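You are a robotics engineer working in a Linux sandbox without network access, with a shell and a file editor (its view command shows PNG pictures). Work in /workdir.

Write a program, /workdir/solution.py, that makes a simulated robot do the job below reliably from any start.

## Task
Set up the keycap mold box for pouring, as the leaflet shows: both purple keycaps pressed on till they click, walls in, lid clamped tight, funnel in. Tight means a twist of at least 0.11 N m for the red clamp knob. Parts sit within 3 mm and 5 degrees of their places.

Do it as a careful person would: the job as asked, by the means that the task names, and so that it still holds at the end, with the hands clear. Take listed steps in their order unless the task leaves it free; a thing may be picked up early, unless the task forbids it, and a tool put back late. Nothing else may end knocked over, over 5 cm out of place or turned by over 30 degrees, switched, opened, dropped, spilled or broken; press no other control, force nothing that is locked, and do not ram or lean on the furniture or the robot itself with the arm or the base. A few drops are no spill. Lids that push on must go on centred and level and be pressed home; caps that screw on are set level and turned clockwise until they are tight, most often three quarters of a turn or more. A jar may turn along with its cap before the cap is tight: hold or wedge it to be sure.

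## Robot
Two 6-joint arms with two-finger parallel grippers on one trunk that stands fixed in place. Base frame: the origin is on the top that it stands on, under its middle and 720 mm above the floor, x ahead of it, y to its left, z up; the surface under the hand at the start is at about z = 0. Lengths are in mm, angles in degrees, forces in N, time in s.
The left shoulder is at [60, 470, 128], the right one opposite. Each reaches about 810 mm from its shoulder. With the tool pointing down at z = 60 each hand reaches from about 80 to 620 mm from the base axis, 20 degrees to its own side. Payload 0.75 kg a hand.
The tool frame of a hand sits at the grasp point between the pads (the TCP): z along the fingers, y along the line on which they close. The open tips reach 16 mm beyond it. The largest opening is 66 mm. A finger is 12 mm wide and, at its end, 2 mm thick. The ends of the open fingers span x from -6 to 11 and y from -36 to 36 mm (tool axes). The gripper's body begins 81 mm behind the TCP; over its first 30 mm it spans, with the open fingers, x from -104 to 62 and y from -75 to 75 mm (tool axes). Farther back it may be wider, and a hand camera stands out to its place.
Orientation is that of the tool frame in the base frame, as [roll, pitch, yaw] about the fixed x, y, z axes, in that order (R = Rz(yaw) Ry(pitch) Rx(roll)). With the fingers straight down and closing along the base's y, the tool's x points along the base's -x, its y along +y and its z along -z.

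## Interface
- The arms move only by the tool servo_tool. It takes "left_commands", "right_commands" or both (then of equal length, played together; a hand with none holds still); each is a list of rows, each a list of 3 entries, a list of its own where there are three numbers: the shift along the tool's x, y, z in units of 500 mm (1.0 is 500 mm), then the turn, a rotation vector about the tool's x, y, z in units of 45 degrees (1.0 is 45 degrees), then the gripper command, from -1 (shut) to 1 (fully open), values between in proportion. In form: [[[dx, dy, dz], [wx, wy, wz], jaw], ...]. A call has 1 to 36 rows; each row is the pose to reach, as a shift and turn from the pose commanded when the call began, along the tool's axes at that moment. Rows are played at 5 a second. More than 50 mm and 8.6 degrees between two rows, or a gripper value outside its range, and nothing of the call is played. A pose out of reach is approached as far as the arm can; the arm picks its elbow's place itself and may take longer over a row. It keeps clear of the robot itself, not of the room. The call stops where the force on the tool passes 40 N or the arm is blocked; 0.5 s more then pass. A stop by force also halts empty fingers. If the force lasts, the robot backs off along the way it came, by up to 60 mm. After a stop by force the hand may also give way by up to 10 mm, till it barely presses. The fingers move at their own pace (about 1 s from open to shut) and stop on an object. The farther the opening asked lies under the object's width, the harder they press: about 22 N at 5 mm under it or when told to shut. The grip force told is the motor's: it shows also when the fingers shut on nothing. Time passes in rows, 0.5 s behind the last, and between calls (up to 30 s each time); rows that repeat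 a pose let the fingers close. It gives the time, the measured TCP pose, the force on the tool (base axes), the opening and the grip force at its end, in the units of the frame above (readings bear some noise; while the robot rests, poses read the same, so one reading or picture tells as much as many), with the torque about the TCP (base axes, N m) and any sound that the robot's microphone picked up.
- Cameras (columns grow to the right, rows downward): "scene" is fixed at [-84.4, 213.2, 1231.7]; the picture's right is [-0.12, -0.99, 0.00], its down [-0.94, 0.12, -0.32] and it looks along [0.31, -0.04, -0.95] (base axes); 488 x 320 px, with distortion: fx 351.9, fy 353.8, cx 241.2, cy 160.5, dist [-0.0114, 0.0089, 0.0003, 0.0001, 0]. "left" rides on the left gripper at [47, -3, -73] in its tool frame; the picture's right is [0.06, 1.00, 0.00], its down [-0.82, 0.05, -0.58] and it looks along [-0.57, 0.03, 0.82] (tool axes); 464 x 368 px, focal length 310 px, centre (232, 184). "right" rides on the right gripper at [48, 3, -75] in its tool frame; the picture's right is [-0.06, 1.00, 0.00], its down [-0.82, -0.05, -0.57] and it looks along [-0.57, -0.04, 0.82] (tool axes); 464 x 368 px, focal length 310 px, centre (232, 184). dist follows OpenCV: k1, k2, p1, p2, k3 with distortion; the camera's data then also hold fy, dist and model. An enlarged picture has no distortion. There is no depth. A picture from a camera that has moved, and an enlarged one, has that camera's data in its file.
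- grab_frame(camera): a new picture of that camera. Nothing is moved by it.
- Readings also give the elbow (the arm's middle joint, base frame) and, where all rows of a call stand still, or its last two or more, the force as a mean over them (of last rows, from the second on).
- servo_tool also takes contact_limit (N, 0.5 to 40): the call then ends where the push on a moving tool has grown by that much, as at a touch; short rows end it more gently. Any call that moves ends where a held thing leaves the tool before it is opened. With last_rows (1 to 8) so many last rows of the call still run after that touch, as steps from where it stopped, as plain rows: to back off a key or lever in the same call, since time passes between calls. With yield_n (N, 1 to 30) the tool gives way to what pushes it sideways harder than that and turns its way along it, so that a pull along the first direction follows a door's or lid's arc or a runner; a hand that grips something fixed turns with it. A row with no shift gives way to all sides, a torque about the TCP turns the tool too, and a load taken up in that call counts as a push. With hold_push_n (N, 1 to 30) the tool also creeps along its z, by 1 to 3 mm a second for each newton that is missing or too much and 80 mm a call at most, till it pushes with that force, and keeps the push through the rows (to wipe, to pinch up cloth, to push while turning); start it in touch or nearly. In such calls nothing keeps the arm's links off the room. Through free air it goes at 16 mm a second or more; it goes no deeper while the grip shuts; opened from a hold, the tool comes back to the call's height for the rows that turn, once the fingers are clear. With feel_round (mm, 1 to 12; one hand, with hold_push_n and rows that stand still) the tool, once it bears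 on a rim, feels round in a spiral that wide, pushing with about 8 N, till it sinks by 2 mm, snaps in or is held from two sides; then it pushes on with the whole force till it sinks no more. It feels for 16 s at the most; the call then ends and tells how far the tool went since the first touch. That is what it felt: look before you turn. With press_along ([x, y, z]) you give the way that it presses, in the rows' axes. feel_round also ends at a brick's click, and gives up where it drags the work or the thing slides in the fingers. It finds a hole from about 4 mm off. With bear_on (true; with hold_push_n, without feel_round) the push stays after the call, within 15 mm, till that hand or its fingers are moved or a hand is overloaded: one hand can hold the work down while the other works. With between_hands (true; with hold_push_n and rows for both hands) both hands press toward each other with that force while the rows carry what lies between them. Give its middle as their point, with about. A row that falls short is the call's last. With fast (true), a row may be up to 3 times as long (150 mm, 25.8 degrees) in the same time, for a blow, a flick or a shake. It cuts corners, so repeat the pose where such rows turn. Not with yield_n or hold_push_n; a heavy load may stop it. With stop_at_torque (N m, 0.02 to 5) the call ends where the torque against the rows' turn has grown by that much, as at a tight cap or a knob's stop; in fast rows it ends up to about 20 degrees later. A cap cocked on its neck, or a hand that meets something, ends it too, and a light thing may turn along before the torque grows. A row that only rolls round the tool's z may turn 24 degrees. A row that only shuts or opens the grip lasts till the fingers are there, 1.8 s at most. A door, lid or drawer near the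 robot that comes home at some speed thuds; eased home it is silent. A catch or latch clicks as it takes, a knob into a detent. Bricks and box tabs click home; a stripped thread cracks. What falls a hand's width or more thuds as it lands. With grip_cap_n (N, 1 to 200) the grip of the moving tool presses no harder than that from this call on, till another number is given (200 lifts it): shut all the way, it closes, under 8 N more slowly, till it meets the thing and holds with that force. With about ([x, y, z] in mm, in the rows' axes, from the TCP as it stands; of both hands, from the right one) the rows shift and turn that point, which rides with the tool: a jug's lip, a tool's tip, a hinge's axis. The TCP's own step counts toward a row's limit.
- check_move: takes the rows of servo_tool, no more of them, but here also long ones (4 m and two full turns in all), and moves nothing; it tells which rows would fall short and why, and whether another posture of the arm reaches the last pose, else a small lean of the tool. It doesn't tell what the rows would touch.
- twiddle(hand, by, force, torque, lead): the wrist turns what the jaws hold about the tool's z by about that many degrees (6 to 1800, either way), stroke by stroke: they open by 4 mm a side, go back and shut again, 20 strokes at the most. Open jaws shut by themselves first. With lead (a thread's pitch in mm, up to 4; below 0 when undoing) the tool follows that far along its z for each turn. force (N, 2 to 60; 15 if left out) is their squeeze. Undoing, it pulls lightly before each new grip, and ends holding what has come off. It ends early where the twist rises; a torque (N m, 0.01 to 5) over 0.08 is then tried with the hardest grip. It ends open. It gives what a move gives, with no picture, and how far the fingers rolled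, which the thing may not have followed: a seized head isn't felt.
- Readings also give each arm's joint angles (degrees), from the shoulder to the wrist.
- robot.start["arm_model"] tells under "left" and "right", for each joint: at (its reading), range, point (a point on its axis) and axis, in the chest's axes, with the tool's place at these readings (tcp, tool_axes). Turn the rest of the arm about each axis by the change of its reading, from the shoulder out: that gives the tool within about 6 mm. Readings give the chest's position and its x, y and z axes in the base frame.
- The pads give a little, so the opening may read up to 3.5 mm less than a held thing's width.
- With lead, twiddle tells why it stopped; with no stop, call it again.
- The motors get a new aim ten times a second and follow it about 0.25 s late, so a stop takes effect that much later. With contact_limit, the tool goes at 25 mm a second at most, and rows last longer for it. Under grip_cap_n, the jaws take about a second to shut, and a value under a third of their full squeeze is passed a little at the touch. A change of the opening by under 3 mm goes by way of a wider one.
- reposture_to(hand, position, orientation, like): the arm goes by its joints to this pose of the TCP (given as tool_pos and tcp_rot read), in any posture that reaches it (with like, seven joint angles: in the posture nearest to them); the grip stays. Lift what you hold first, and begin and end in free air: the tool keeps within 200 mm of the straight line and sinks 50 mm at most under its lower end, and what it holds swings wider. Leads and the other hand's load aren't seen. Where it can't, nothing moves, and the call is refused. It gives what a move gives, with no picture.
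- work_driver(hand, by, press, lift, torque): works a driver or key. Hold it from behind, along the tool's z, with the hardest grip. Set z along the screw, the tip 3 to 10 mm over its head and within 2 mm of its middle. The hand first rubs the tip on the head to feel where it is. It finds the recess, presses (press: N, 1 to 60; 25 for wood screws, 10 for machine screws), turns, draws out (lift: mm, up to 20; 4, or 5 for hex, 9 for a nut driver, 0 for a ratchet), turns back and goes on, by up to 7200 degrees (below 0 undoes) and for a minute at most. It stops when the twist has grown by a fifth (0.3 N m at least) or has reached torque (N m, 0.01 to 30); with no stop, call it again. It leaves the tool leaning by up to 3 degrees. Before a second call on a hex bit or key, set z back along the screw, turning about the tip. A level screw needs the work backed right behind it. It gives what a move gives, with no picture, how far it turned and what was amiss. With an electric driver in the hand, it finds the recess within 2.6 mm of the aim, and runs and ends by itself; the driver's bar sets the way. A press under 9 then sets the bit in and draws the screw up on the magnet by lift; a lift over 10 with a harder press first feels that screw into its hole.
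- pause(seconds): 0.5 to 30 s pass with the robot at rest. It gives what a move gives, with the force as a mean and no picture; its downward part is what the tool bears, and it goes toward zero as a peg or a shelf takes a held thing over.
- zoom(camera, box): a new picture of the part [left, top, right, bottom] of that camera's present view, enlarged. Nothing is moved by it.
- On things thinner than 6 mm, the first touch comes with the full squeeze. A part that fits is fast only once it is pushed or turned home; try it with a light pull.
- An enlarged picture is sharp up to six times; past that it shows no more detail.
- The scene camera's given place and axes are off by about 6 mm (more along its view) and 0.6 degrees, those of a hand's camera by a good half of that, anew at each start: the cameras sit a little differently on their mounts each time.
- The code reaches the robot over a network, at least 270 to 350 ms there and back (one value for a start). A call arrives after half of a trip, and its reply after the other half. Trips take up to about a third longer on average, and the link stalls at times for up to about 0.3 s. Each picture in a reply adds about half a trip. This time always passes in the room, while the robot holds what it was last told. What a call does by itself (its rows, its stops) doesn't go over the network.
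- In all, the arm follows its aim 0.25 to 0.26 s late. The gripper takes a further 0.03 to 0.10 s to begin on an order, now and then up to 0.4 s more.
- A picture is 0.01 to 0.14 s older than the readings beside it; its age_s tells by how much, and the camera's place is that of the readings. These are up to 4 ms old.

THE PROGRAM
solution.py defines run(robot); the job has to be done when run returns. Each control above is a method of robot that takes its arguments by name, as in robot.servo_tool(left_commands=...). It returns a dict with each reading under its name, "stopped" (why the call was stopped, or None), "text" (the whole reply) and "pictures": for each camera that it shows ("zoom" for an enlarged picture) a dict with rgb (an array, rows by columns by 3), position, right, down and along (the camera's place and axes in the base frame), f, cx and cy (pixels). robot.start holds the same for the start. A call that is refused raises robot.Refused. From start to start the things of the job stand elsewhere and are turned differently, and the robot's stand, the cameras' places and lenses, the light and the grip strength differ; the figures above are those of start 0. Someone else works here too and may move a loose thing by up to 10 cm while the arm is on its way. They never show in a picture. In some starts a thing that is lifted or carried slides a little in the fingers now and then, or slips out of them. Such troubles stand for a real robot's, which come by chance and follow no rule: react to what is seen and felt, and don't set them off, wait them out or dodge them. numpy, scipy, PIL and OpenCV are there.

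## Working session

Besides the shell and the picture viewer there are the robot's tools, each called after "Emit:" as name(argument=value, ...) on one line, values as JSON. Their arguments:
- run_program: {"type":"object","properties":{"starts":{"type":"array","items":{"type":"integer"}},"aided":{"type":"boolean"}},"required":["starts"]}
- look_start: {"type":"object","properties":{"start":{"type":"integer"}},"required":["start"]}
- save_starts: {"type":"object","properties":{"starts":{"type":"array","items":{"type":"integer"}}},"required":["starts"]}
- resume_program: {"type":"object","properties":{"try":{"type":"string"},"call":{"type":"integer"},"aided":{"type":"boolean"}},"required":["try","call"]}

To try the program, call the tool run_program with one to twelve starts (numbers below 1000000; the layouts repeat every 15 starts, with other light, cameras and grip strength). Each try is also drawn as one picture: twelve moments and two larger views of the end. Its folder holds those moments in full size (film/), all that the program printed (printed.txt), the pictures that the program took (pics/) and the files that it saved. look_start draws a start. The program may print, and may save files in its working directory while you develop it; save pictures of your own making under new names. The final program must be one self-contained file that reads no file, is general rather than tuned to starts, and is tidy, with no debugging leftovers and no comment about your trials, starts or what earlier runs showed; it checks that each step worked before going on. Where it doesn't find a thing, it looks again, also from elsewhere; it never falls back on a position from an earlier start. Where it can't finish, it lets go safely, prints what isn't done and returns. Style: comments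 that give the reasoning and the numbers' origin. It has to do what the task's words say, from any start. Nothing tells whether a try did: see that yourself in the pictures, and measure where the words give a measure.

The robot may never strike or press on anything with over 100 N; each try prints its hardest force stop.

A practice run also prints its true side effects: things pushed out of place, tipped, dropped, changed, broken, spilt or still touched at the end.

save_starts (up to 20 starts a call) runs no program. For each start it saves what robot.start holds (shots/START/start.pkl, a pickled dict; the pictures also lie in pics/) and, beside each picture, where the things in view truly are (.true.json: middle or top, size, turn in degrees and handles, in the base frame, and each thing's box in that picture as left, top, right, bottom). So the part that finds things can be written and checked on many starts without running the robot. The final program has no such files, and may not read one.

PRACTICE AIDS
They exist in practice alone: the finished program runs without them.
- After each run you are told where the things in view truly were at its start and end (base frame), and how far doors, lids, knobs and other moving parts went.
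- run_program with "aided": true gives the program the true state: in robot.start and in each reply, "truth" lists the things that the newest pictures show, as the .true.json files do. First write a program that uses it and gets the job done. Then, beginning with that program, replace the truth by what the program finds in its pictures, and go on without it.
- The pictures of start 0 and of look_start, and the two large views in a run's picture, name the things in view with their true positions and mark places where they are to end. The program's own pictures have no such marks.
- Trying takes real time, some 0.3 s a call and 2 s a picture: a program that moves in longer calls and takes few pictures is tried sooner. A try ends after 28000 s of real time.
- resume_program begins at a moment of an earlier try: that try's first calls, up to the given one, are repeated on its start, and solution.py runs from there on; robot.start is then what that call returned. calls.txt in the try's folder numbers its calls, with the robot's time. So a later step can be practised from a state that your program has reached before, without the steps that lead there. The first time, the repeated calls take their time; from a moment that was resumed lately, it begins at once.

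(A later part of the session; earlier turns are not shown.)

```bash
cd /workdir/dev; cat mock.py lib.py tools.py t2.py t5.py t7.py n.sh; ls; ls ../runs | tail -30; df -h /workdir | tail -1
```

```text
"""Offline smoke test: python3 mock.py LAYOUT [drop=kindname:rest]. Crude kinematics and pictures, no physics."""
import sys,os
exec(open('/workdir/dev/lib.py').read())
COL={'keycap':(110,60,160),'long wall':(40,160,130),'short wall':(235,110,25),'lid':(240,240,240),'knob':(190,40,40),'funnel':(220,170,30)}
def render(cam,f,cx,cy,w,h,items):
    P=Picture(dict(rgb=np.zeros((h,w,3),np.uint8),f=f,cx=cx,cy=cy),cam)
    rays=P.ray(np.dstack(np.meshgrid(np.arange(w),np.arange(h)))).astype(np.float32)
    depth=np.full((h,w),1e9,np.float32); im=np.full((h,w,3),190,np.float32); L=unit([.45,.25,.85])
    for shape,T,col in items:
        eye=apply(inv(T),P.eye)
        for j,(pl,hull) in enumerate(zip(shape.solids,shape.hulls)):
            px=P.project(apply(T,hull)); lo=np.clip(px.min(0)-1,0,(w,h)).astype(int); hi=np.clip(px.max(0)+2,0,(w,h)).astype(int)
            if (hi<=lo).any(): continue
            c=np.s_[lo[1]:hi[1],lo[0]:hi[0]]; rate=rays[c]@(pl[:,:3]@T[:3,:3].T).T.astype(np.float32); room=(pl[:,3]+(.6 if len(pl)==6 and (len(shape.solids)<3 or j==0) else 0)-pl[:,:3]@eye).astype(np.float32)
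            t=room/np.where(abs(rate)<1e-9,1e-9,rate); en=np.where(rate<0,t,-1e9); k=en.argmax(2); en=en.max(2); m=(en>0)&(en<np.where(rate>=0,t,1e9).min(2))&(en<depth[c])
            depth[c][m]=en[m]; im[c][m]=np.array(col(j) if callable(col) else col)*(0.65+0.35*(pl[:,:3]@T[:3,:3].T@L)[k[m]])[:,None]
        for pl,rr in [(shape.outline(eye)[0],0)]:
            if shape is LEAF or shape in (LID.shape,KNOB.shape,FUNNEL.shape):
                q=apply(T,pl); px=np.round(P.project(q)).astype(int); ok=np.all((px>=0)&(px<(w,h)),1); px,q=px[ok],q[ok]
                ok=np.linalg.norm(q-P.eye,axis=1)<depth[px[:,1],px[:,0]]+3
                for p in px[ok]: im[max(p[1]-1,0):p[1]+1,max(p[0]-1,0):p[0]+1]*=0.75
    return dict(rgb=np.clip(im,0,255).astype(np.uint8),f=f,cx=cx,cy=cy,position=cam[:3,3],right=cam[:3,0],down=cam[:3,1],along=cam[:3,2])
class Mock:
    class Refused(Exception): pass
    def __init__(s,k,drop=None):
        global LEAF
        s.W=W=truth_job(k); LEAF=W.leaflet.shape; s.start=dict(W.robot.start); s.A={a.side:a for a in W.arms}; s.drop=drop; s.turned=0; s.n=0
        for a in W.arms: a.find_mount(s.start['pictures'][a.side]); a.cmd=a.chain.forward(a.aim); a.held=None; a.opening=66.
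        s.S=s.start['pictures']['scene']
    def items(s):
        W=s.W; it=[(W.board.shape,W.board.pose,(200,170,130)),(LEAF,W.leaflet.pose,(250,250,250)),(W.mold.shape,W.mold.pose,lambda j:(110,115,125) if j==0 else (200,200,200) if j in(1,11) else (25,25,25))]
        return it+[(t.shape,t.pose,COL[t.kind.name]) for t in W.loose]+[(hand_shape(round(a.opening)),a.pose,(30,30,30)) for a in W.arms]
    def shot(s,camera,box=None):
        d=s.start['pictures'][camera]; h,w=d['rgb'].shape[:2]; f,cx,cy=d['f'],d['cx'],d['cy']
        if box is not None: z=w/(box[2]-box[0]); f,cx,cy=f*z,(cx-box[0])*z,(cy-box[1])*z
        a=s.A.get(camera); out=render(given_camera(d) if a is None else a.pose@a.mount,f,cx,cy,w,h,s.items())
        if a: G=a.pose@a.given_mount; out.update(position=G[:3,3],right=G[:3,0],down=G[:3,1],along=G[:3,2])
        return out
    def grab_frame(s,camera): return dict(pictures={camera:s.shot(camera)})
    def zoom(s,camera,box): return dict(pictures={'zoom':s.shot(camera,box)})
    def servo_tool(s,left_commands=None,right_commands=None,**o):
        a=s.A['left' if left_commands else 'right']; rows=left_commands or right_commands; assert 1<=len(rows)<=36; C0=a.cmd; prev=np.eye(4); text=''; stop=None; W=s.W
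        for d,w,j in rows:
            D=pose(Rotation.from_rotvec(np.radians(np.array(w)*45)).as_matrix(),np.array(d)*500); dd,da=apart(D,prev); pure=dd<1e-6 and abs(w[0])+abs(w[1])<1e-9
            assert dd<=50 and da<=(24 if pure else 8.6) and -1<=j<=1,(dd,da); prev=D; a.cmd=C0@D; q=a.chain.inverse(a.cmd); q5=a.joints[5]
            a.joints=np.clip(a.joints,q-a.lag(q,1),q-a.lag(q,-1)); want=33*(j+1)
            if a.held:
                t,H,wd=a.held; t.pose=a.pose@H; rel=apply(inv(W.mold.pose),t.middle); low=W.height(t)
                for pl in t.kind.places:
                    if norm((rel-apply(pl,t.kind.middle))[:2])<4:
                        low=(rel-apply(pl,t.kind.middle))[2]-max(t.kind.seat-getattr(t,'turned',0)/360,0)
                        if t.kind is KEYCAP and low<-3 and not hasattr(t,'c'): t.c=1; text='sound: a click'
                        if t.kind is KNOB and pure:
                            t.turned=getattr(t,'turned',0)+q5-a.joints[5]
                            if t.turned>2160: a.joints[5]+=t.turned-2160; t.turned=2160; stop='torque' if o else None
                if low<0: a.joints=a.chain.inverse(shift(z=-low)@a.pose); t.pose=a.pose@H
                if want>wd: a.held=None
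                elif s.drop and s.drop[0] in t.kind.name and t.middle[2]>100:
                    spot=W.stations(t)[0].middle; t.pose=t.kind.resting(turn(EZ,40)@t.kind.rests[int(s.drop[1])].attitude,np.r_[spot[:2],7*(W.inside_board(spot)>0)]); s.drop=None; a.held=None; stop='the held thing left the tool'
            elif want<a.opening:
                for t in W.loose:
                    c=apply(inv(a.pose),t.corners); wd=np.ptp(c[:,1])+1
                    if norm(t.middle-apply(a.pose,(3,0,13)))<t.kind.radius and abs(c[:,1].mean())<5 and want<wd<a.opening+2: a.held=t,shift(y=-(c[:,1].max()+c[:,1].min())/2)@inv(a.pose)@t.pose,wd
            a.opening=a.held[2]-1.3 if a.held else want
            if stop: a.cmd=a.chain.forward(a.joints+a.lag(a.joints)); break
        r=dict(stopped=stop,text=text)
        for b in W.arms: r.update({b.side+'_tool_pos':b.pose[:3,3],b.side+'_tcp_rot':Rotation.from_matrix(b.pose[:3,:3]).as_euler('xyz',degrees=True),b.side+'_gripper_width':b.opening,b.side+'_grip_force':30,b.side+'_wrist_force':[0,0,0],b.side+'_torque':[0,0,0]})
        return r
M=Mock(int(sys.argv[1]),sys.argv[2].split(':') if len(sys.argv)>2 else None)
d=f'/tmp/mock{sys.argv[1]}'; os.system(f'rm -rf {d}; mkdir {d}'); os.chdir(d)
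import runpy; t0=time.time(); runpy.run_path('/workdir/solution.py')['run'](M); print('\ntime',round(time.time()-t0))
for t in M.W.loose: print(t.kind.name,apply(inv(M.W.mold.pose),t.middle).round(1),end=' ')
import glob
for f in sorted(glob.glob('/workdir/dev/p[0-9]*.py'))+['/workdir/dev/rec.py','/workdir/dev/tools.py']: exec(compile(open(f).read(),f,'exec'))
def mosaic(k):
    d=pickle.load(open(glob.glob(f'/workdir/runs/0*_start{k}/tiles.pkl')[0],'rb')); t=d['tiles']
    m=dict(t[0][0]); m['rgb']=np.vstack([np.hstack([x['rgb'] for x in row]) for row in t]); return m,d
import pickle, json, glob, os, sys
def draw(pic, items, scale=1, others=()):
    im=cv2.resize(pic.rgb,None,fx=scale,fy=scale,interpolation=cv2.INTER_CUBIC).copy()
    for k,(shape,T) in enumerate(items):
        pl,px,ac,to,rim,_=visible_edges(shape,T,pic,others)
        for p,r in zip(px,rim):
            cv2.circle(im,tuple(np.round(((p+0.5)*scale-0.5)*16).astype(int)),14,[(0,255,0),(255,255,0),(255,0,255),(0,255,255)][k%4] if r else (0,160,255),-1,cv2.LINE_AA,4)
    return im
def save(name,im): cv2.imwrite(name,im[:,:,::-1])
def loadpic(path):
    d=json.load(open(path+'.json')); d['rgb']=cv2.imread(path+'.png')[:,:,::-1].copy(); return d
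def shape_fit(make, g, free, obs, paint=None, rounds=3, verbose=True, reach=1.0):
    """obs: list of [picture, T, others]; fits shape parameters and poses together"""
    g=dict(g)
    for it in range(rounds):
        sh=make(**g); rows=[]; rhs=[]; n=len(obs); scores=[]
        for k,o in enumerate(obs):
            pic=o[0]; others=o[2]; spread=o[4]
            f=fit(sh,o[1],pic,reach,np.minimum(spread,[3,3,.3,1,1,3]) if spread[2]<1 else spread,paint=paint,others=others); o[1]=T=f.pose; scores.append(round(f.score,2))
            E=visible_edges(sh,T,pic,others,paint is not None); pl,px,ac,to,rim,_=E
            pr=max(3,0.6*reach*pic.scale(T[:3,3]))
            off,me=edge_candidates(pic,E,pr,paint)
            b=me*np.exp(-.5*(off/(0.5*pr))**2); j=b.argmax(1); w=b[np.arange(len(j)),j]*np.where(rim,1,.3); d=off[np.arange(len(j)),j]; d[w<1e-3]=0
            J=np.zeros((len(pl),6*n+len(free)))
            for a in range(6):
                s=np.zeros(6); s[a]=1e-3 if a<3 else 1e-5
                J[:,6*k+a]=np.sum((pic.project(apply(nudge(T,s),pl))-px)*ac,1)/s[a]
            from scipy.spatial import cKDTree
            eye=apply(inv(T),pic.eye)
            for a,name in enumerate(free):
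                g2=dict(g); g2[name]+=0.01
                p2,t2=make(**g2).outline(eye)[:2]; dist,idx=cKDTree(p2).query(pl)
                J[:,6*n+a]=np.where(dist<0.05,np.sum((pic.project(apply(T,p2[idx]))-px)*ac,1)/0.01,0)
            rows.append(J*np.sqrt(w)[:,None]); rhs.append(d*np.sqrt(w))
        J=np.vstack(rows); r=np.concatenate(rhs); W=np.concatenate([4/np.r_[o[4][:3],np.radians(o[4][3:])]**2 for o in obs]+[[1.0]*len(free)]); H=J.T@J+np.diag(W); x=np.linalg.solve(H,J.T@r+W*np.concatenate([difference(o[3],o[1]) for o in obs]+[[0]*len(free)]))
        for k,o in enumerate(obs): o[1]=nudge(o[1],x[6*k:6*k+6])
        for a,name in enumerate(free): g[name]+=x[6*n+a]
        if verbose: print(scores,'rms',round(float(np.std(r-J@x)),2),{k:round(float(g[k]),2) for k in free})
    sd=np.sqrt(np.diag(np.linalg.inv(H)))[6*n:]
    if verbose: print('sd',dict(zip(free,sd.round(2).tolist())))
    return g
def vload(run,k):
    d=pickle.load(open(glob.glob(f'/workdir/runs/{run}*/v{k:03d}.pkl')[0],'rb')); p=Picture(d['pic'])
    if d['tool'] is not None: p.blockers=[(hand_shape(round(min(d['opening'],66))),d['tool'])]
    return p,d
def hsv(c):
    r,g,b=np.moveaxis(np.asarray(c,np.float32),-1,0); hi=np.maximum(np.maximum(r,g),b); lo=np.minimum(np.minimum(r,g),b)
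    return np.degrees(np.arctan2(3**.5*(g-b),2*r-g-b))%360,(hi-lo)/(hi+10),hi
def note(*a): pass
def show(*a): pass
def truth_job(k):
    """a Job for layout k with the true poses"""
    S=pickle.load(open(f'/workdir/shots/{k}/start.pkl','rb'))
    class R: start=S
    J=Job(R); tr={}
    for f in glob.glob(f'/workdir/shots/{k}/**/*.true.json',recursive=True):
        d=json.load(open(f)); d=d if isinstance(d,list) else [v for v in d.values() if isinstance(v,list)][0]
        for a in d: tr[(a['name'],tuple(a['centre']))]=a
    for a in tr.values():
        n=a['name']; c=a['centre']; 
        if 'leaflet' in n: J.leaflet=Thing(leaflet_shape(),shift(c[0],c[1],0)@turn(EZ,a['yaw']))
        elif 'board' in n: J.board=Thing(board_shape(),shift(c[0],c[1],0)@turn(EZ,a['yaw']))
        elif 'box base' in n: J.mold=Thing(base_shape(),shift(c[0],c[1],c[2]-33)@turn(EZ,a['yaw']))
        for kind in KINDS:
            if NAMES[kind.name] in n:
                att=turn(EZ,a['yaw'])@(turn(EX,63) if a['tilt']>50 else np.eye(4))
                J.loose.append(Thing(kind.shape,kind.resting(att,np.array([c[0],c[1],a['foot_top_z'][0] if a['tilt']<50 else 7*(c[2]>18)])),kind))
    if J.board is None: w=[t for t in J.loose if t.kind is LONG_WALL]; m=np.mean([t.middle for t in w],0); J.board=Thing(board_shape(),shift(m[0]-32.5,m[1]-230,0)@turn(EZ,-90))
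    return J
exec(open('/workdir/dev/lib.py').read())
for k in map(int,sys.argv[1:]):
    J=truth_job(k); out=[]
    if J.board is None or J.mold is None or J.leaflet is None: print(k,'missing'); continue
    for kind in KINDS:
        for place in kind.places:
            c=[t for t in J.loose if t.kind is kind]
            if c:
                t0=time.time(); p=J.plan(c[0],place); J.loose.remove(c[0])
                out.append(f"{kind.name[:5]}:"+(f"{p.arm.side[0]}{p.cost:.1f}/{180-tilt(p.pick):.0f}{'S' if p.station else ''}" if p else 'NONE')+(f"({time.time()-t0:.0f}s)" if time.time()-t0>1.5 else ''))
            else: out.append('?')
            J.mold.shape.add(kind.shape,place)
    print(k,*out,flush=True)
exec(open('/workdir/dev/lib.py').read())
import re
def cases(run):
    d=glob.glob(f'/workdir/runs/{run}*')[0]; L={e['n']:e for e in pickle.load(open(d+'/log.pkl','rb'))}; kind=None; fitted=[]; out=[]
    for line in open(d+'/notes.txt'):
        w=line.split()
        if w[1]=='=====': kind=[k for k in KINDS if k.name==' '.join(w[2:])][0]
        if re.match(r'v\d\d\d',w[1]) and len(w)>2: out.append((int(w[1][1:]),w[2],kind,L[int(w[0])]['r'].get('truth'),int(w[0])))
    return out
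def true_rel(kind,tr,mold,guess):
    """true middle of the held part, in the frame of the fitted mold"""
    b=[a for a in tr if 'box base' in a['name']]; c=[a for a in tr if NAMES[kind.name] in a['name']]
    if not b or not c: return None,None
    b=b[0]; yaw=b['yaw']+180*(abs(wrap(heading(mold[:3,0])-b['yaw']))>90)
    rel=[(apply(turn(EZ,-yaw),np.array(a['centre'])-b['centre'])+[0,0,33],a) for a in c]
    return min(rel,key=lambda r:norm(apply(mold,r[0])-guess))
if __name__=='__main__':
  for run in sys.argv[1:]:
    last=None
    for k,what,kind,tr,n in cases(run):
        if what!='both' or not tr: continue
        p,d=vload(run,k); M,H=d['items']; rel,a=true_rel(kind,tr,M,apply(H,kind.middle))
        if rel is None or rel[2]-kind.middle[2]-kind.places[0][2,3]<3 or a['tilt']>3: continue
        tool=d['tool']; att=swing(H[:3,2],M[:3,2])@pose(H[:3,:3]); T=shift(*(apply(M,rel)-apply(att,kind.middle)))@att
        h=inv(tool)@T; q=p.seen_from(tool)
        f=fit(kind.shape,h,q,3,(1,.3,.35,.5,.5,1),paint=kind.paint); g=fit(kind.shape,h,q,3,(8,8,8,6,6,6),paint=kind.paint)
        e=lambda f: np.r_[apply(f.pose,kind.middle)-apply(h,kind.middle),d6(f.pose,h)[3:]].round(1)
        print(run[-1],k,kind.name[:6],round(f.score,2),e(f),'| free',round(g.score,2),e(g))
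exec(open('/workdir/dev/lib.py').read())
for k in range(15):
    J=truth_job(k)
    if J.mold is None: print(k,'no mold'); continue
    st=apply(J.mold.pose,[(68,0,0),(-68,0,0)])[:,:2]
    print(k,J.mold.pose[:2,3].round(),round(heading(J.mold.pose[:3,0])),'studs to mast',np.linalg.norm(st,axis=1).round(),'to shoulders',np.linalg.norm(st-(60,470),axis=1).round(),np.linalg.norm(st-(60,-470),axis=1).round(),[(t.kind.name[:3],*t.middle[:2].round().astype(int).tolist()) for t in J.loose if t.kind in (KEYCAP,KNOB,FUNNEL)])
#!/bin/bash
# n.sh run from to [grep -v pattern]
awk -v a=$2 -v b=$3 '$1>=a && $1<=b' /workdir/runs/$1*/notes.txt | sed 's/np.float64//g; s/  */ /g; s/\[ /[/g; s/ \]/]/g' | grep -Ev "${4:-^$}" | cut -c1-150
a2.py
a3.pkl
a3.py
a3b.py
a3c.py
a4.py
a5.py
a6.py
a7.py
a8.py
a9.py
ba0.py
build.sh
exp1.py
exp2.py
exp3.py
exp4.py
exp5.py
exp6.py
exp7.py
exp8.py
exp_common.py
kin0.py
lib.py
mock.py
mounts.pkl
n.sh
p0_head.py
p1_geometry.py
p2_shape.py
p3_models.py
p4_fit.py
p4a_kinds.py
p4b_find.py
p5_chain.py
p6_arm.py
p7_bench.py
p8_job.py
p9_job.py
rec.py
sheet.py
t1.py
t2.py
t3.py
t4.py
t5.py
t6.py
t7.py
t_base.py
t_base2.py
t_fing.py
t_fing2.py
t_parts.py
t_survey.py
tools.py
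005_start1
006_start1
007_start0
007_start12
007_start15
008_start1
008_start2
009_start1
009_start4
010_start1
010_start13
010_start2
011_start0
011_start1
011_start2
011_start3
011_start4
011_start5
011_start6
011_start7
012_start1
012_start8
013_start1
014_start1
015_start1
015_start2
015_start4
016_start1
016_start2
016_start4
/dev/vda        252G  2.3G   79G   3% /
```

```bash
cd /workdir; dev/n.sh 016_start1 0 400 "TRUE|level|free" | cut -c1-170 | head -150
```

```text
9 v000 scene
21 calibrated right 215 False 38 6 0.74 [-0. 0.07 0.02 0.01 -0.73 3.05] [313.3 -59.38 15.7] 0.05
35 calibrated left 215 True 48 6 1.07 [0. -0.1 0.57 -0.68 0.1 2.41] [240.76 151.21 6.56] 0.44
35 ===== keycap
38 v001 keycap [0.79]
42 v002 close 0.99
42 pick keycap left 1.5 lean 11.28 tilt 0.72 height -3.16 [-0.15 0.17 -2.92 -0.19 0.7 -0.04] station False
47 at [0.27 -0.12 0.84 0.13 -0.08 0.25]
48 grip 16.6 32.5 [0.37 -1.92 1.02 -0.15 -0.15 -0.01]
51 in hand 0.89 204 [0.69 0.08 0.29 -0.02 -0.2 -1.14]
51 v003 held
53 in hand 0.85 204 [-0.3 -0.07 0.6 -0.12 0.27 -0.06]
53 mold 0.85 773 [-0.08 -0.29 0.24 -0.38 -0.34 -0.04]
53 v004 both 0.85
59 in hand 0.91 185 [0.02 0.04 -0.19 -1.59 -0.75 -1.07]
59 mold 0.79 691 [-0.4 0.15 -0.1 0.2 -0.15 0.04]
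59 v005 both 0.79
59 lined up [0.85 8.31]
65 in hand 0.95 187 [0.02 -0.03 -0.04 -0.19 -0.17 0.2]
65 mold 0.76 630 [-0.29 -0.21 -0.12 0.05 0.35 0.]
65 v006 both 0.76
65 lined up [0.47 7.82]
66 down 0 0 [0.85 -1.75] [-1.1, 1.1, 16.1] ['heard: snap']
67 in hand 0.91 188 [0.13 0.03 -0.29 -0.14 0.17 -0.04]
67 mold 0.76 644 [0.16 -0.08 0.01 0.05 0.05 -0.01]
67 v007 both 0.76
73 after 0.86 0.79 248 [0.34 0.57 -3.34 0.05 -0.29 0.27]
73 v008 after
73 ===== keycap
75 v009 keycap [0.91]
75 TROUBLE no grasp takes the keycap to its place
75 TROUBLE no grasp takes the keycap to its place
75 TROUBLE no grasp takes the keycap to its place
75 TROUBLE no grasp takes the keycap to its place
75 ===== long wall
77 v010 long wall [0.89, (0.75)]
81 v011 close 1.00
81 pick long wall left 0.6 lean 5.27 tilt 5.27 height -0.15 [-0.46 1.89 8.5 7.14 -0.49 0.27] station False
86 at [0.65 0.2 -0.88 0.05 -0.13 -0.03]
87 grip 4.0 32.6 [0.36 0.31 -1.07 0.16 -0.03 -0.32]
90 in hand 0.88 186 [-0.35 -0.11 0.82 -0.24 -0.48 -0.13]
90 v012 held
92 in hand 0.98 162 [-4.94 0.06 5.17 0.29 -3.7 0.07]
92 mold 0.88 659 [-0.12 0.01 -0.38 0.09 -0.12 -0.11]
92 v013 both 0.88
98 in hand 0.96 162 [0.15 -0.01 -0.2 -0.01 0.04 -0.05]
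98 mold 0.76 730 [-0.06 -0.08 -0.14 0.27 0.2 0.4]
98 v014 both 0.76
98 lined up [1.3 37.24]
104 in hand 0.96 162 [0.06 -0.01 -0.09 -0.01 0. -0.]
104 mold 0.81 690 [-0.29 0.4 0.07 0.06 -0.13 -0.22]
104 v015 both 0.81
104 lined up [0.62 37.77]
105 down 28.0 0 [0.66 23.53] [0.6, -1.7, 3.8] []
106 down -1.0 0 [1.43 -0.77] [0.0, 0.0, 18.4] []
107 in hand 0.88 162 [0.33 -0. -0.04 -0.02 -0.07 0.19]
107 mold 0.8 703 [0.16 -0.45 -0.07 0.11 0.14 0.16]
107 v016 both 0.80
107 in [0.71 -0.56]
113 after 0.84 0.9 199 [-0.06 -0.02 -0.45 0.06 -0.04 -0.12]
113 v017 after
113 ===== long wall
115 v018 long wall [0.86]
119 v019 close 0.99
119 pick long wall left 0.5 lean 0.0 tilt 0.0 height -0.07 [-0.02 0.23 0.04 -0. 0.29 -0.12] station False
124 at [-0.5 0.56 -1.06 0.07 0.09 0.01]
125 grip 3.9 32.5 [-0.51 0.76 -1.56 0.08 0.19 0.01]
128 in hand 0.96 165 [-0.74 -0.01 1.18 0.01 -0.31 -0.04]
128 v020 held
130 in hand 1.0 164 [-1.01 0.02 0.71 0.04 -0.1 -0.1]
130 mold 0.9 744 [-1.08 -0.74 -2.41 -0.1 0.66 -0.01]
130 v021 both 0.90
136 in hand 0.97 164 [-0.23 0. 0.2 0.01 -0.26 0.01]
136 mold 0.85 749 [-0.19 -0.26 -0.19 -0.03 0.05 -0.18]
136 v022 both 0.85
136 lined up [0.25 36.15]
137 down 28.0 0 [1.02 23.11] [1.7, -0.5, 5.2] []
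138 down -1.0 0 [1.2 1.9] [-2.2, 4.5, 24.3] []
139 down -1.0 1.5 [1.4 1.91] [-2.2, 3.2, 22.8] []
140 down -1.0 3 [1.65 2.] [-3.4, 7.3, 21.6] []
143 in hand 1.0 164 [-0.03 -0. 0.22 0.01 -0.09 -0.01]
143 mold 0.86 759 [0.38 -0.34 -0.26 -0.12 0.13 0.13]
143 v023 both 0.86
149 in hand 0.97 164 [0.03 -0.01 -0.11 -0.01 -0.01 -0.02]
149 mold 0.85 726 [-0.12 -0.33 0.73 -0.12 0.1 0.07]
149 v024 both 0.85
149 lined up [2.09 37.17]
155 in hand 0.96 164 [-0.02 -0. -0.01 0.01 -0.02 0.01]
155 mold 0.88 736 [0.18 0.19 0. 0.03 0.04 0.04]
155 v025 both 0.88
155 lined up [1.31 37.41]
161 in hand 0.96 164 [-0.06 -0. 0.04 0. -0.06 0.]
161 mold 0.84 736 [0.07 -0.11 0.05 0.01 -0.02 -0.08]
161 v026 both 0.84
161 lined up [0.94 37.29]
162 down 28.0 0 [0.8 24.55] [-0.1, -0.6, 4.6] []
163 down -1.0 0 [1.25 1.46] [-0.5, -0.3, 19.6] []
164 in hand 0.91 164 [-0.01 -0. -0.21 -0.01 -0.11 0.21]
164 mold 0.72 725 [-0.35 0.05 1.44 -0.5 0.82 0.02]
164 v027 both 0.72
164 in [0.79 0.71]
170 after 0.85 0.81 197 [-0.15 -0.07 0.33 0.17 -0.05 -0.2]
170 v028 after
170 ===== short wall
172 v029 short wall [(0.88), 0.81]
176 v030 close 0.93
176 pick short wall left 0.4 lean 0.0 tilt 0.0 height -0.09 [0.09 -0.91 -0. 0.01 0.1 -1.65] station False
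181 at [-0.96 -0.99 -0.15 -0.43 0.2 -0.36]
182 grip 3.7 33.2 [-0.45 -0.59 -0.64 -0.24 -0.12 -0.26]
185 in hand 0.93 109 [-0.28 0.17 1.11 -0.15 -0.06 0.25]
185 v031 held
187 in hand 0.99 98 [0.1 -0.02 0.62 0.06 -0.4 -0.1]
187 mold 0.83 1654 [1.7 0.92 1.5 0.76 -1.69 -0.07]
187 v032 both 0.83
193 in hand 1.0 89 [-0.13 0.01 0.21 0.01 -0.43 0.01]
193 mold 0.86 1299 [0.43 0.26 -0.16 0.33 -0.79 0.04]
193 v033 both 0.86
193 lined up [0.77 36.11]
199 in hand 1.0 83 [-0.1 0.01 0.09 -0.02 -0.29 0.02]
199 mold 0.85 1293 [0.15 0.12 0.07 0.13 -0.11 0.02]
199 v034 both 0.85
199 lined up [0.85 36.17]
205 in hand 1.0 79 [-0.07 0. 0.04 -0. -0.16 -0.]
205 mold 0.86 1296 [-0.2 -0.28 0.03 0. -0.09 0.03]
205 v035 both 0.86
205 lined up [0.6 36.52]
206 down 28.0 0 [0.9 22.31] [0.4, 0.3, 5.0] []
207 down -1.0 0 [0.71 -0.99] [-1.2, 0.8, 21.0] []
208 in hand 0.81 84 [-0.14 0.01 0.07 0. 0.09 0.06]
208 mold 0.77 907 [0.2 0.04 0.23 -0.1 0.02 -0.06]
208 v036 both 0.77
208 in [0.8 -1.3]
214 after 0.8 0.89 108 [-0.15 -0.05 -0.09 0.09 -0.36 0.21]
214 v037 after
214 ===== short wall
216 v038 short wall [0.89]
220 v039 close 0.94
220 pick short wall left 0.4 lean 0.0 tilt 0.0 height -0.07 [0.1 0.77 0.06 0.02 -0.14 0.73] station False
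225 at [-0.21 -0.22 0.01 -0.14 -0.3 -0.24]
226 grip 3.8 32.8 [-0.42 0.08 -0.78 -0.04 -0.2 -0.24]
229 in hand 0.93 117 [-0.77 0.11 0.35 -0.53 -0.23 0.41]
229 v040 held
231 in hand 0.96 111 [-0.25 0.02 0.31 0. -0.32 -0.31]
231 mold 0.83 1929 [0.01 0.34 0.04 0.13 0.08 0.01]
231 v041 both 0.83
237 in hand 0.98 105 [-0.43 -0. 0.38 0.02 -0.38 -0.01]
237 mold 0.82 1490 [-0. 0.01 0.11 -0.1 -0.12 -0.1]
237 v042 both 0.82
237 lined up [0.17 35.22]
238 down 28.0 0 [0.22 22.] [-0.5, -1.5, 4.2] []
```

```bash
cd /workdir; dev/n.sh 016_start1 244 520 "level|free| v[0-9]|in hand" | cut -c1-150 | head -130
```

```text
246 after 0.83 0.89 103 [-0.23 -0.06 0.02 0.08 -0.54 0.02]
246 ===== lid
252 pick lid left 1.0 lean 12.12 tilt 0.12 height 9.35 [-0.49 0.35 0.58 0.02 0. 0.01] station False
252 TRUE [312.0, -59.0, 18.0] -90.0 0 est-true [-1.57 0.73 1.52]
257 at [-1.06 0.56 -0.88 -0.17 0.2 0.01]
258 grip 55.3 33.3 [-1.26 1.07 -1.97 0.04 0.29 0.19]
263 mold 0.83 475 [-1.1 -0.5 1.55 -0.67 0.65 0.25]
268 lined up [0.8 20.46]
268 TRUE rel [0.85 1.13 72.] yaw -180.0 tilt 0 base [244.0, 149.0, 40.0] 82.0 0 est rel [0.62 0.42 71.46]
273 lined up [1.04 22.02]
273 TRUE rel [-0.99 -0.14 73.] yaw -180.0 tilt 1 base [244.0, 149.0, 40.0] 82.0 0 est rel [-0.33 -0.94 73.02]
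278 lined up [1.64 19.97]
278 TRUE rel [-0.28 1.98 71.] yaw -180.0 tilt 0 base [244.0, 149.0, 40.0] 82.0 0 est rel [0.39 1.31 70.97]
279 down 13.0 0 [0.92 8.31] [0.2, -1.1, 3.6] []
279 TRUE rel [-0.14 0.99 60.] yaw -180.0 tilt 1 base [244.0, 149.0, 40.0] 82.0 0 est rel [0.35 -0.26 59.31]
280 down -1.0 0 [2.01 -0.18] [-1.4, 3.7, 21.4] []
280 TRUE rel [-0.99 -0.14 51.] yaw -180.0 tilt 1 base [244.0, 149.0, 40.0] 82.0 0 est rel [-0.89 -1.4 50.82]
281 mold 0.85 196 [0.12 0.58 -0.64 0.18 -0.25 -0.26]
281 in [1.71 0.65]
287 after 0.9 1.0 344 [-0.38 -0.43 1.52 0.17 -0.07 0.45]
287 ===== knob
293 pick knob left 0.2 lean 0.02 tilt 0.02 height 0.02 [-0.82 -0.21 0.09 -0.02 0.07 -4.72] station False
293 TRUE [176.0, 25.0, 14.0] -153.0 0 est-true [-0.88 0.96 0.03]
298 at [-0. -1.8 -0.57 -0.3 -0.03 -0.07]
299 grip 24.8 32.9 [-0.89 -1.7 -0.66 -0.26 -0.17 -0.37]
304 mold 0.93 753 [0.11 -0.57 0.87 0.2 0.51 0.41]
310 mold 0.92 597 [0.07 0.07 0.4 -0.12 -0.01 0.08]
310 lined up [1.4 14.83]
310 TRUE rel [67.6 0.41 81.] yaw 97.0 tilt 1 base [244.0, 149.0, 40.0] 82.0 0 est rel [66.83 -0.57 75.83]
316 mold 0.91 600 [-0.16 -0.1 0.11 -0. -0.13 -0.]
316 lined up [1.32 15.62]
316 TRUE rel [67.32 2.39 82.] yaw 97.0 tilt 2 base [244.0, 149.0, 40.0] 82.0 0 est rel [67.09 0.94 76.62]
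322 mold 0.92 591 [0.21 -0.12 0.06 0.06 0.03 -0.07]
322 lined up [0.41 16.35]
322 TRUE rel [68.45 1.54 82.] yaw 98.0 tilt 3 base [244.0, 149.0, 40.0] 82.0 0 est rel [67.7 -0.2 77.35]
323 down 7.0 0 [1.05 2.6] [0.1, -1.9, 5.0] []
323 TRUE rel [67.6 0.41 69.] yaw 98.0 tilt 3 base [244.0, 149.0, 40.0] 82.0 0 est rel [67.79 -1.01 63.6]
324 down 5.0 0 [0.52 0.51] [1.1, -2.4, 7.5] []
324 TRUE rel [67.74 -0.58 67.] yaw 97.0 tilt 0 base [243.0, 149.0, 40.0] 82.0 0 est rel [68.04 -0.53 61.51]
325 mold 0.91 528 [-0.39 0.41 -0.31 -0.16 -0.02 0.3]
325 in [1.32 1.36]
336 stroke 0 23.7 [0.12, 0.15, 0.02]
336 TRUE rel [67.74 -0.58 67.] yaw 97.0 tilt 0 base [243.0, 149.0, 40.0] 82.0 0 est rel [69.23 0.83 63.91]
338 turned 319.37 [-0.13, -0.12, 0.07] []
338 TRUE rel [67.6 0.41 66.] yaw -221.0 tilt 0 base [243.0, 149.0, 40.0] 82.0 0 est rel [69.19 1.23 63.52]
343 stroke 1 23.6 [0.0, 0.05, 0.05]
343 TRUE rel [68.59 0.55 66.] yaw -222.0 tilt 0 base [243.0, 149.0, 40.0] 82.0 0 est rel [69.71 1.23 63.22]
345 turned 638.88 [-0.08, -0.13, 0.1] []
345 TRUE rel [67.74 -0.58 65.] yaw -183.0 tilt 0 base [243.0, 150.0, 40.0] 82.0 0 est rel [69.99 0.67 62.23]
350 stroke 2 24.1 [0.02, 0.08, 0.0]
350 TRUE rel [67.74 -0.58 65.] yaw -183.0 tilt 0 base [243.0, 150.0, 40.0] 82.0 0 est rel [70.2 0.8 61.84]
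352 turned 958.87 [0.36, 0.03, -0.01] []
352 TRUE rel [67.74 -0.58 64.] yaw -146.0 tilt 0 base [243.0, 150.0, 40.0] 82.0 0 est rel [70.2 0.72 61.04]
357 stroke 3 23.9 [0.13, 0.04, 0.05]
357 TRUE rel [67.74 -0.58 64.] yaw -147.0 tilt 0 base [243.0, 150.0, 40.0] 82.0 0 est rel [70.21 0.71 60.74]
359 turned 1278.58 [0.05, -0.14, -0.01] []
359 TRUE rel [67.6 0.41 63.] yaw -109.0 tilt 0 base [243.0, 150.0, 40.0] 82.0 0 est rel [69.97 0.99 60.14]
364 stroke 4 24.3 [-0.2, -0.07, -0.01]
364 TRUE rel [67.6 0.41 63.] yaw -109.0 tilt 0 base [243.0, 150.0, 40.0] 82.0 0 est rel [70.19 1.11 59.55]
366 turned 1598.3 [-0.18, -0.25, 0.11] []
366 TRUE rel [67.6 0.41 62.] yaw -71.0 tilt 0 base [243.0, 150.0, 40.0] 82.0 0 est rel [69.98 1. 59.15]
371 stroke 5 24.4 [-0.17, -0.03, 0.03]
371 TRUE rel [67.6 0.41 62.] yaw -72.0 tilt 0 base [243.0, 150.0, 40.0] 82.0 0 est rel [69.97 1.35 59.15]
373 turned 1918.44 [-0.21, -0.19, 0.05] []
373 TRUE rel [68.47 0.35 61.] yaw -35.0 tilt 0 base [243.0, 150.0, 40.0] 83.0 0 est rel [70.18 1.15 58.05]
378 stroke 6 24.8 [-0.15, 0.05, -0.01]
378 TRUE rel [68.47 0.35 61.] yaw -35.0 tilt 0 base [243.0, 150.0, 40.0] 83.0 0 est rel [70.01 1.54 58.05]
380 STOP stopped in row 3 (left hand): the torque grew by the amount asked; the commanded pose is now the measured one
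380 turned 2105.56 [-0.26, -0.16, -0.29] []
380 TRUE rel [67.74 0.6 61.] yaw -216.0 tilt 0 base [243.0, 150.0, 40.0] 81.0 0 est rel [70.77 0.3 57.66]
382 more -30.52 -27.38 [0.4, 0.06, 0.09] []
382 TRUE rel [67.74 0.6 61.] yaw -216.0 tilt 0 base [243.0, 150.0, 40.0] 81.0 0 est rel [70.74 0.3 57.65]
384 more -33.52 -29.05 [-0.06, -0.11, 0.4] []
384 TRUE rel [67.74 0.6 61.] yaw -216.0 tilt 0 base [243.0, 150.0, 40.0] 81.0 0 est rel [70.63 0.24 57.64]
386 more -36.52 -32.32 [-0.06, -0.15, 0.35] []
386 TRUE rel [67.74 0.6 61.] yaw -217.0 tilt 0 base [243.0, 150.0, 40.0] 81.0 0 est rel [70.62 0.23 57.64]
388 more -39.52 -35.75 [-0.19, -0.27, 0.3] []
388 TRUE rel [67.74 0.6 61.] yaw -218.0 tilt 0 base [243.0, 150.0, 40.0] 81.0 0 est rel [70.74 0.15 57.65]
390 more -42.52 -38.65 [-0.11, -0.24, 0.3] []
390 TRUE rel [67.74 0.6 61.] yaw -218.0 tilt 0 base [243.0, 150.0, 40.0] 81.0 0 est rel [70.75 0.16 57.65]
392 more -45.52 -42.29 [-0.1, 0.03, 0.14] []
392 TRUE rel [67.74 0.6 61.] yaw -218.0 tilt 0 base [243.0, 150.0, 40.0] 81.0 0 est rel [70.97 0.07 57.65]
394 more -48.52 -45.2 [-0.1, -0.06, 0.16] []
394 TRUE rel [67.74 0.6 61.] yaw -218.0 tilt 0 base [243.0, 150.0, 40.0] 81.0 0 est rel [71.54 -0.15 57.66]
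396 more -51.52 -48.37 [0.25, -0.09, 0.16] []
396 TRUE rel [67.74 0.6 61.] yaw -218.0 tilt 0 base [243.0, 150.0, 40.0] 81.0 0 est rel [71.5 -0.13 57.56]
398 more -54.52 -50.84 [0.21, 0.03, 0.22] []
398 TRUE rel [67.74 0.6 61.] yaw -219.0 tilt 0 base [243.0, 150.0, 40.0] 81.0 0 est rel [71.29 -0.14 57.55]
400 more -57.52 -52.78 [0.0, 0.06, 0.4] []
400 TRUE rel [67.74 0.6 61.] yaw -219.0 tilt 0 base [243.0, 150.0, 40.0] 81.0 0 est rel [71.22 -0.21 57.56]
406 after 0.89 0.86 228 [0.05 0.65 -1.86 -0.47 0.48 0.]
406 ===== knob
412 pick knob left 0.2 lean 0.03 tilt 0.03 height -0.03 [-0.48 0.45 0.02 -0.03 0.09 6.04] station False
412 TRUE [341.0, 216.0, 14.0] -128.0 0 est-true [-3.15 1.61 -0.03]
417 at [0.32 0.25 -0.23 -0.2 0.04 0.17]
418 grip 24.9 33.5 [0.01 0.75 -1.51 -0.08 0.23 0.17]
423 mold 0.87 231 [0.76 -0.15 0.87 -0.06 -0.46 -0.12]
429 mold 0.86 227 [-0.43 0.17 0.22 0.15 0.1 0.21]
429 lined up [1.25 15.82]
429 TRUE rel [-68.05 1.37 81.] yaw 87.0 tilt 3 base [243.0, 150.0, 40.0] 81.0 0 est rel [-69.1 0.54 76.82]
435 mold 0.85 226 [0.07 -0.04 0.18 0.14 0.17 0.07]
435 lined up [1.08 16.64]
435 TRUE rel [-67.9 0.38 82.] yaw 87.0 tilt 4 base [243.0, 150.0, 40.0] 81.0 0 est rel [-69.03 0.21 77.64]
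441 mold 0.87 227 [-0.38 0.32 -0.1 0.17 0.14 0.09]
441 lined up [0.69 15.44]
441 TRUE rel [-67.9 0.38 81.] yaw 87.0 tilt 4 base [243.0, 150.0, 40.0] 81.0 0 est rel [-68.6 0.28 76.44]
442 down 7.0 0 [0.94 2.72] [1.5, -2.3, 3.2] []
442 TRUE rel [-67.74 -0.6 68.] yaw 87.0 tilt 4 base [243.0, 150.0, 40.0] 81.0 0 est rel [-68.58 -0.68 63.72]
443 down 5.0 0 [1.18 1.54] [-0.5, -1.6, 6.1] []
443 TRUE rel [-67.74 -0.6 67.] yaw 88.0 tilt 0 base [243.0, 150.0, 40.0] 81.0 0 est rel [-68.6 -0.98 62.54]
444 mold 0.83 176 [0.25 0.04 0.25 0.03 -0.18 -0.11]
444 in [0.72 2.1]
455 stroke 0 24.0 [-0.22, -0.14, -0.08]
455 TRUE rel [-67.9 0.38 67.] yaw 88.0 tilt 0 base [243.0, 150.0, 40.0] 81.0 0 est rel [-67.49 0.64 63.51]
457 turned 319.59 [-0.25, -0.36, 0.0] []
457 TRUE rel [-68.59 -0.55 66.] yaw -233.0 tilt 0 base [240.0, 150.0, 40.0] 82.0 0 est rel [-68. 0.67 62.51]
462 stroke 1 24.1 [-0.15, 0.17, -0.01]
462 TRUE rel [-68.59 -0.55 66.] yaw -233.0 tilt 0 base [240.0, 150.0, 40.0] 82.0 0 est rel [-68.27 1.32 61.82]
464 turned 638.93 [0.38, -0.02, 0.02] []
464 TRUE rel [-67.48 -0.22 65.] yaw -196.0 tilt 0 base [239.0, 149.0, 40.0] 83.0 0 est rel [-68.51 1.39 61.01]
469 stroke 2 24.1 [0.05, -0.01, 0.02]
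469 TRUE rel [-67.48 -0.22 65.] yaw -196.0 tilt 0 base [239.0, 149.0, 40.0] 83.0 0 est rel [-67.44 2.2 60.42]
471 turned 958.29 [-0.04, -0.16, 0.07] []
471 TRUE rel [-67.6 0.77 64.] yaw -159.0 tilt 0 base [240.0, 149.0, 40.0] 83.0 0 est rel [-67.8 1.71 59.62]
476 stroke 3 24.3 [0.24, 0.18, -0.07]
476 TRUE rel [-67.6 0.77 64.] yaw -158.0 tilt 0 base [240.0, 149.0, 40.0] 83.0 0 est rel [-68.01 1.78 59.32]
478 turned 1277.86 [0.2, -0.1, 0.03] []
478 TRUE rel [-67.46 -1.4 63.] yaw -120.0 tilt 0 base [239.0, 149.0, 40.0] 82.0 0 est rel [-68.12 1.86 58.63]
483 stroke 4 24.7 [0.14, 0.17, -0.04]
483 TRUE rel [-67.46 -1.4 63.] yaw -120.0 tilt 0 base [239.0, 149.0, 40.0] 82.0 0 est rel [-67.63 2.17 58.53]
```

```bash
cd /workdir/dev; cp -r /workdir/dev /workdir/dev_old1 2>/dev/null; cat t6.py; cat sheet.py; python3 - <<'P'
import pickle
L=pickle.load(open('/workdir/runs/016_start1/log.pkl','rb'))
for e in L:
    if e['n'] in (66,380): print(e['r']['text'][:1500]); print([k for k in e['r']])
P
```

```text
__name__='x'
exec(open('/workdir/dev/t5.py').read())
def wall(L):
    def make(a,b,c,ce):
        s=Shape(2,20); x=L/2+a
        o=lambda x,y,z:[(sx*x,sy*y,z) for sx,sy in ((1,-1),(1,1),(-1,1),(-1,-1))]
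        s.prism(o(x,b,0),o(x,b,34-c),convex=False)
        s.edges=s.edges[~((abs(s.edges[:,2]-34+c)<1e-6))]
        t=Shape(2,20); t.prism(o(x,b,34-c),o(x-ce,b-c,34),convex=False)
        low=abs(t.edges[:,2]-34+c)<1e-6; n=t.edges[low,6:9].copy(); n[:,2]=0; t.edges[low,9:12]=unit(n); slant=abs(t.edges[:,5])>.1
        s.edges=np.vstack([s.edges,t.edges[~slant]]); s.solid(np.array(o(x,b,0)+o(x,b,34-c)+o(x-ce,b-c,34)))
        return s
    return make
for kind,L,Ls in ((SHORT_WALL,41,[(1,30),(1,39),(4,38),(4,47),(2,40)]),(LONG_WALL,81,[(1,11),(1,19),(4,18),(4,29),(2,9)])):
    obs=[]
    for r,k in Ls:
        p,d=vload('016_start%d'%r,k); T=d['items'][0]; T=on_ray(kind,kind.levelled(T),p,p.project(apply(T,kind.middle)),7); obs.append([p,T,(),T,(3,3,.8,.3,.3,5)])
    for run in ('016_start1','016_start4'):
        for k,what,kd,tr,n in cases(run):
            if what!='both' or kd is not kind or not tr: continue
            p,d=vload(run,k); M,H=d['items']; rel,a=true_rel(kind,tr,M,apply(H,kind.middle))
            if rel[2]<50 or a['tilt']>1: continue
            att=swing(H[:3,2],M[:3,2])@pose(H[:3,:3]); T=shift(*(apply(M,rel)-apply(att,kind.middle)))@att; obs.append([p,T,(),T,(.7,.7,.7,1,1,1)])
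    make=wall(L); g=dict(a=0,b=2.5,c=1.1,ce=1.1)
    g=shape_fit(make,g,list(g),obs,kind.paint,rounds=4,verbose=False,reach=1.2); g=shape_fit(make,g,list(g),obs,kind.paint,rounds=1)
    print(np.array([d6(o[1],o[3])[:3] for o in obs]).round(1).T)
    ims=[draw(o[0],[(make(**g),o[1])],2)[:, 230:700] for o in (obs[0],obs[6],obs[-1])]
    save(f'/workdir/pics/t{L}.png',np.hstack(ims))
import sys,cv2,glob,numpy as np
run=glob.glob('/workdir/runs/'+sys.argv[1])[0]; cols=3; ims=[]
for a in sys.argv[2:]:
    if a.startswith('c'): cols=int(a[1:]); continue
    lo,hi=(a.split('-')+[a])[:2]
    for k in range(int(lo),int(hi)+1):
        im=cv2.imread(f'{run}/v{k:03d}.jpg')
        if im is not None: ims.append(im)
w=min(696,1500//cols); h=w*368//464; ims=[cv2.resize(i,(w,h),interpolation=cv2.INTER_AREA) for i in ims]
while len(ims)%cols: ims.append(ims[0]*0)
cv2.imwrite('/workdir/pics/sheet.png',np.vstack([np.hstack(ims[i:i+cols]) for i in range(0,len(ims),cols)]))
time: 164.6
left_tool_pos: [242.3, 155.0, 42.4]
left_tcp_rot: [-177.0, -11.7, 78.3]
left_wrist_force: [-1.1, 1.1, 16.1]
left_torque: [0.4, 0.15, 0.04]
left_gripper_width: 16.6
left_grip_force: 32.7
left_joint angles: [62.7, 17.4, 0.0, 104.5, -5.4, 69.2, -36.3]
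left_elbow: [126.5, 338.7, 395.1]
right_tool_pos: [167.2, -620.8, 299.3]
right_tcp_rot: [179.9, -0.8, 122.2]
right_wrist_force: [0.6, 0.2, -0.8]
right_torque: [0.01, -0.01, -0.01]
right_gripper_width: 66.0
right_grip_force: 0.0
right_joint angles: [-54.8, -30.4, 0.0, 104.5, 0.2, 106.7, 3.1]
right_elbow: [1.5, -388.0, 417.4]
left joints allow a turn about the tool's z of: [130.0, -210.0]
chest position: [0.0, 0.0, 127.9]
chest axes: [[1.0, 0.0, 0.0001], [0.0, 1.0, 0.0001], [-0.0001, -0.0001, 1.0]]
heard: snap
['stopped', 'text', 'time', 'left_tool_pos', 'left_tcp_rot', 'left_wrist_force', 'left_torque', 'left_gripper_width', 'left_grip_force', 'left_joint angles', 'left_elbow', 'right_tool_pos', 'right_tcp_rot', 'right_wrist_force', 'right_torque', 'right_gripper_width', 'right_grip_force', 'right_joint angles', 'right_elbow', "left joints allow a turn about the tool's z of", 'chest position', 'chest axes', 'heard', 'truth']
time: 742.9
left_tool_pos: [251.5, 215.4, 80.0]
left_tcp_rot: [-179.2, 0.4, 100.5]
left_wrist_force: [-1.7, 1.0, -0.2]
left_torque: [-0.26, -0.16, -0.29]
left_gripper_width: 24.8
left_grip_force: 33.0
left_joint angles: [52.5, -0.3, 0.0, 120.0, 1.0, 60.4, -27.6]
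left_elbow: [93.6, 425.6, 428.7]
right_tool_pos: [167.1, -620.8, 299.3]
right_tcp_rot: [179.8, -0.8, 122.1]
right_wrist_force: [0.1, 0.0, 0.5]
right_torque: [0.02, 0.02, -0.02]
right_gripper_width: 66.0
right_grip_force: 0.1
right_joint angles: [-54.8, -30.4, 0.0, 104.5, 0.2, 106.7, 3.1]
right_elbow: [1.5, -388.0, 417.4]
left joints allow a turn about the tool's z of: [150.0, -200.0]
chest position: [0.0, 0.0, 127.9]
chest axes: [[1.0, 0.0, 0.0], [0.0, 1.0, 0.0], [0.0, 0.0, 1.0]]
stopped in row 3 (left hand): the torque grew by the amount asked; the commanded pose is now the measured one
['stopped', 'text', 'time', 'left_tool_pos', 'left_tcp_rot', 'left_wrist_force', 'left_torque', 'left_gripper_width', 'left_grip_force', 'left_joint angles', 'left_elbow', 'right_tool_pos', 'right_tcp_rot', 'right_wrist_force', 'right_torque', 'right_gripper_width', 'right_grip_force', 'right_joint angles', 'right_elbow', "left joints allow a turn about the tool's z of", 'chest position', 'chest axes', 'stopped in row 3 (left hand)', 'truth']
```

```bash
cd /workdir; for r in 016_start4 016_start2; do grep -A1 -E " (stroke|turned) " runs/$r/notes.txt | grep -v '^--' | sed 's/  */ /g' | paste - - | sed 's/TRUE rel//; s/tilt [0-9]* base//; s/est rel//' | cut -c1-150 | head -30; done
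```

```text
(no output)
```

```bash
cd /workdir; ls runs/015_start1 | grep -v '^v' | head; for r in runs/01[3-6]*; do echo $r $(grep -c turned $r/notes.txt) $(tail -1 $r/notes.txt | cut -c1-80); done; grep -A1 -E " (stroke|turned) " runs/016_start1/notes.txt | grep -v '^--' | sed 's/  */ /g' | paste - - | sed 's/TRUE rel//; s/tilt [0-9]* base//; s/est rel//' | cut -c1-150 | tail -6; grep -A1 -E " more " runs/016_start1/notes.txt | grep -v '^--' | sed 's/  */ /g' | paste - - | sed 's/TRUE rel//; s/tilt [0-9]* base//; s/est rel//' | cut -c1-150 | tail -10
```

```text
film
film.png
pics
printed.txt
solution.py
runs/013_start1
runs/014_start1 0 241 the funnel isn't where it was
runs/015_start1
runs/015_start2
runs/015_start4
runs/016_start1 15 563 v075 after
runs/016_start2 0 637 TROUBLE no grasp takes the funnel to its place
runs/016_start4 0 584 v088 after
490 stroke 5 24.6 [0.29, 0.19, 0.0]	490  [-67.46 -1.4 62. ] yaw -81.0  [239.0, 149.0, 40.0] 82.0 0  [-68.06 2.2 57.53]
492 turned 1916.47 [0.24, -0.1, 0.07] []	492  [-67.6 -0.41 62. ] yaw -41.0  [240.0, 149.0, 40.0] 82.0 0  [-67.83 2.01 57.03]
497 stroke 6 24.8 [0.32, 0.18, -0.03]	497  [-67.46 -1.4 61. ] yaw -41.0  [239.0, 149.0, 40.0] 82.0 0  [-68.65 1.79 56.42]
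499 turned 2234.18 [0.41, -0.07, 0.29] []	499  [-67.6 0.77 61. ] yaw 1.0  [238.0, 149.0, 40.0] 83.0 0  [-68.73 2.41 56.12]
504 stroke 7 24.4 [0.23, 0.33, -0.07]	504  [-67.48 -0.22 61. ] yaw 2.0  [238.0, 149.0, 40.0] 83.0 0  [-69.24 3.03 56.02]
505 turned 2289.46 [0.22, 0.28, -0.05] []	505  [-67.74 0.58 60. ] yaw -37.0  [239.0, 149.0, 40.0] 82.0 0  [-69.74 4.41 56.11]
507 more 101.59 102.91 [-0.02, -0.02, 0.07] []	507  [-67.74 0.58 60. ] yaw -38.0  [239.0, 149.0, 40.0] 82.0 0  [-69.65 4.52 56.11]
509 more 98.59 99.92 [-0.32, -0.2, 0.08] []	509  [-67.74 0.58 60. ] yaw -41.0  [239.0, 149.0, 40.0] 82.0 0  [-69.63 4.52 56.01]
511 more 95.59 98.04 [-0.01, -0.17, 0.3] []	511  [-67.74 0.58 60. ] yaw -43.0  [239.0, 149.0, 40.0] 82.0 0  [-69.64 4.55 56.11]
513 more 92.59 94.57 [-0.08, -0.14, 0.18] []	513  [-68.44 0.96 60. ] yaw -43.0  [244.0, 150.0, 40.0] 79.0 0  [-67.98 4.02 56.12]
515 more 89.59 92.04 [0.02, 0.13, 0.22] []	515  [-68.88 -0.68 60. ] yaw -43.0  [247.0, 151.0, 40.0] 76.0 0  [-66.95 3.46 55.84]
517 more 86.59 89.09 [-0.23, -0.13, 0.26] []	517  [-67.71 -0.83 60. ] yaw -43.0  [251.0, 151.0, 41.0] 73.0 0  [-65.39 2.8 56.35]
519 more 83.59 86.27 [0.11, -0.12, 0.28] []	519  [-68.62 -0.36 60. ] yaw -43.0  [255.0, 151.0, 41.0] 71.0 0  [-64.26 2.06 56.05]
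521 more 80.59 83.48 [0.18, -0.01, 0.31] []	521  [-68.7 -0.8 60. ] yaw -43.0  [259.0, 151.0, 41.0] 68.0 0  [-63.22 1.44 56.16]
523 more 77.59 80.46 [0.27, 0.03, 0.34] []	523  [-67.12 -0.4 60. ] yaw -43.0  [263.0, 147.0, 40.0] 65.0 0  [-64.92 0.52 55.65]
525 more 74.59 77.04 [-0.31, 0.0, 0.3] []	525  [-68.41 -1.27 60. ] yaw -43.0  [267.0, 147.0, 40.0] 62.0 0  [-63.76 -0.21 56.26]grep: runs/013_start1/notes.txt: No such file or directory
tail: cannot open 'runs/013_start1/notes.txt' for reading: No such file or directory
grep: runs/015_start1/notes.txt: No such file or directory
tail: cannot open 'runs/015_start1/notes.txt' for reading: No such file or directory
grep: runs/015_start2/notes.txt: No such file or directory
tail: cannot open 'runs/015_start2/notes.txt' for reading: No such file or directory
grep: runs/015_start4/notes.txt: No such file or directory
tail: cannot open 'runs/015_start4/notes.txt' for reading: No such file or directory
```

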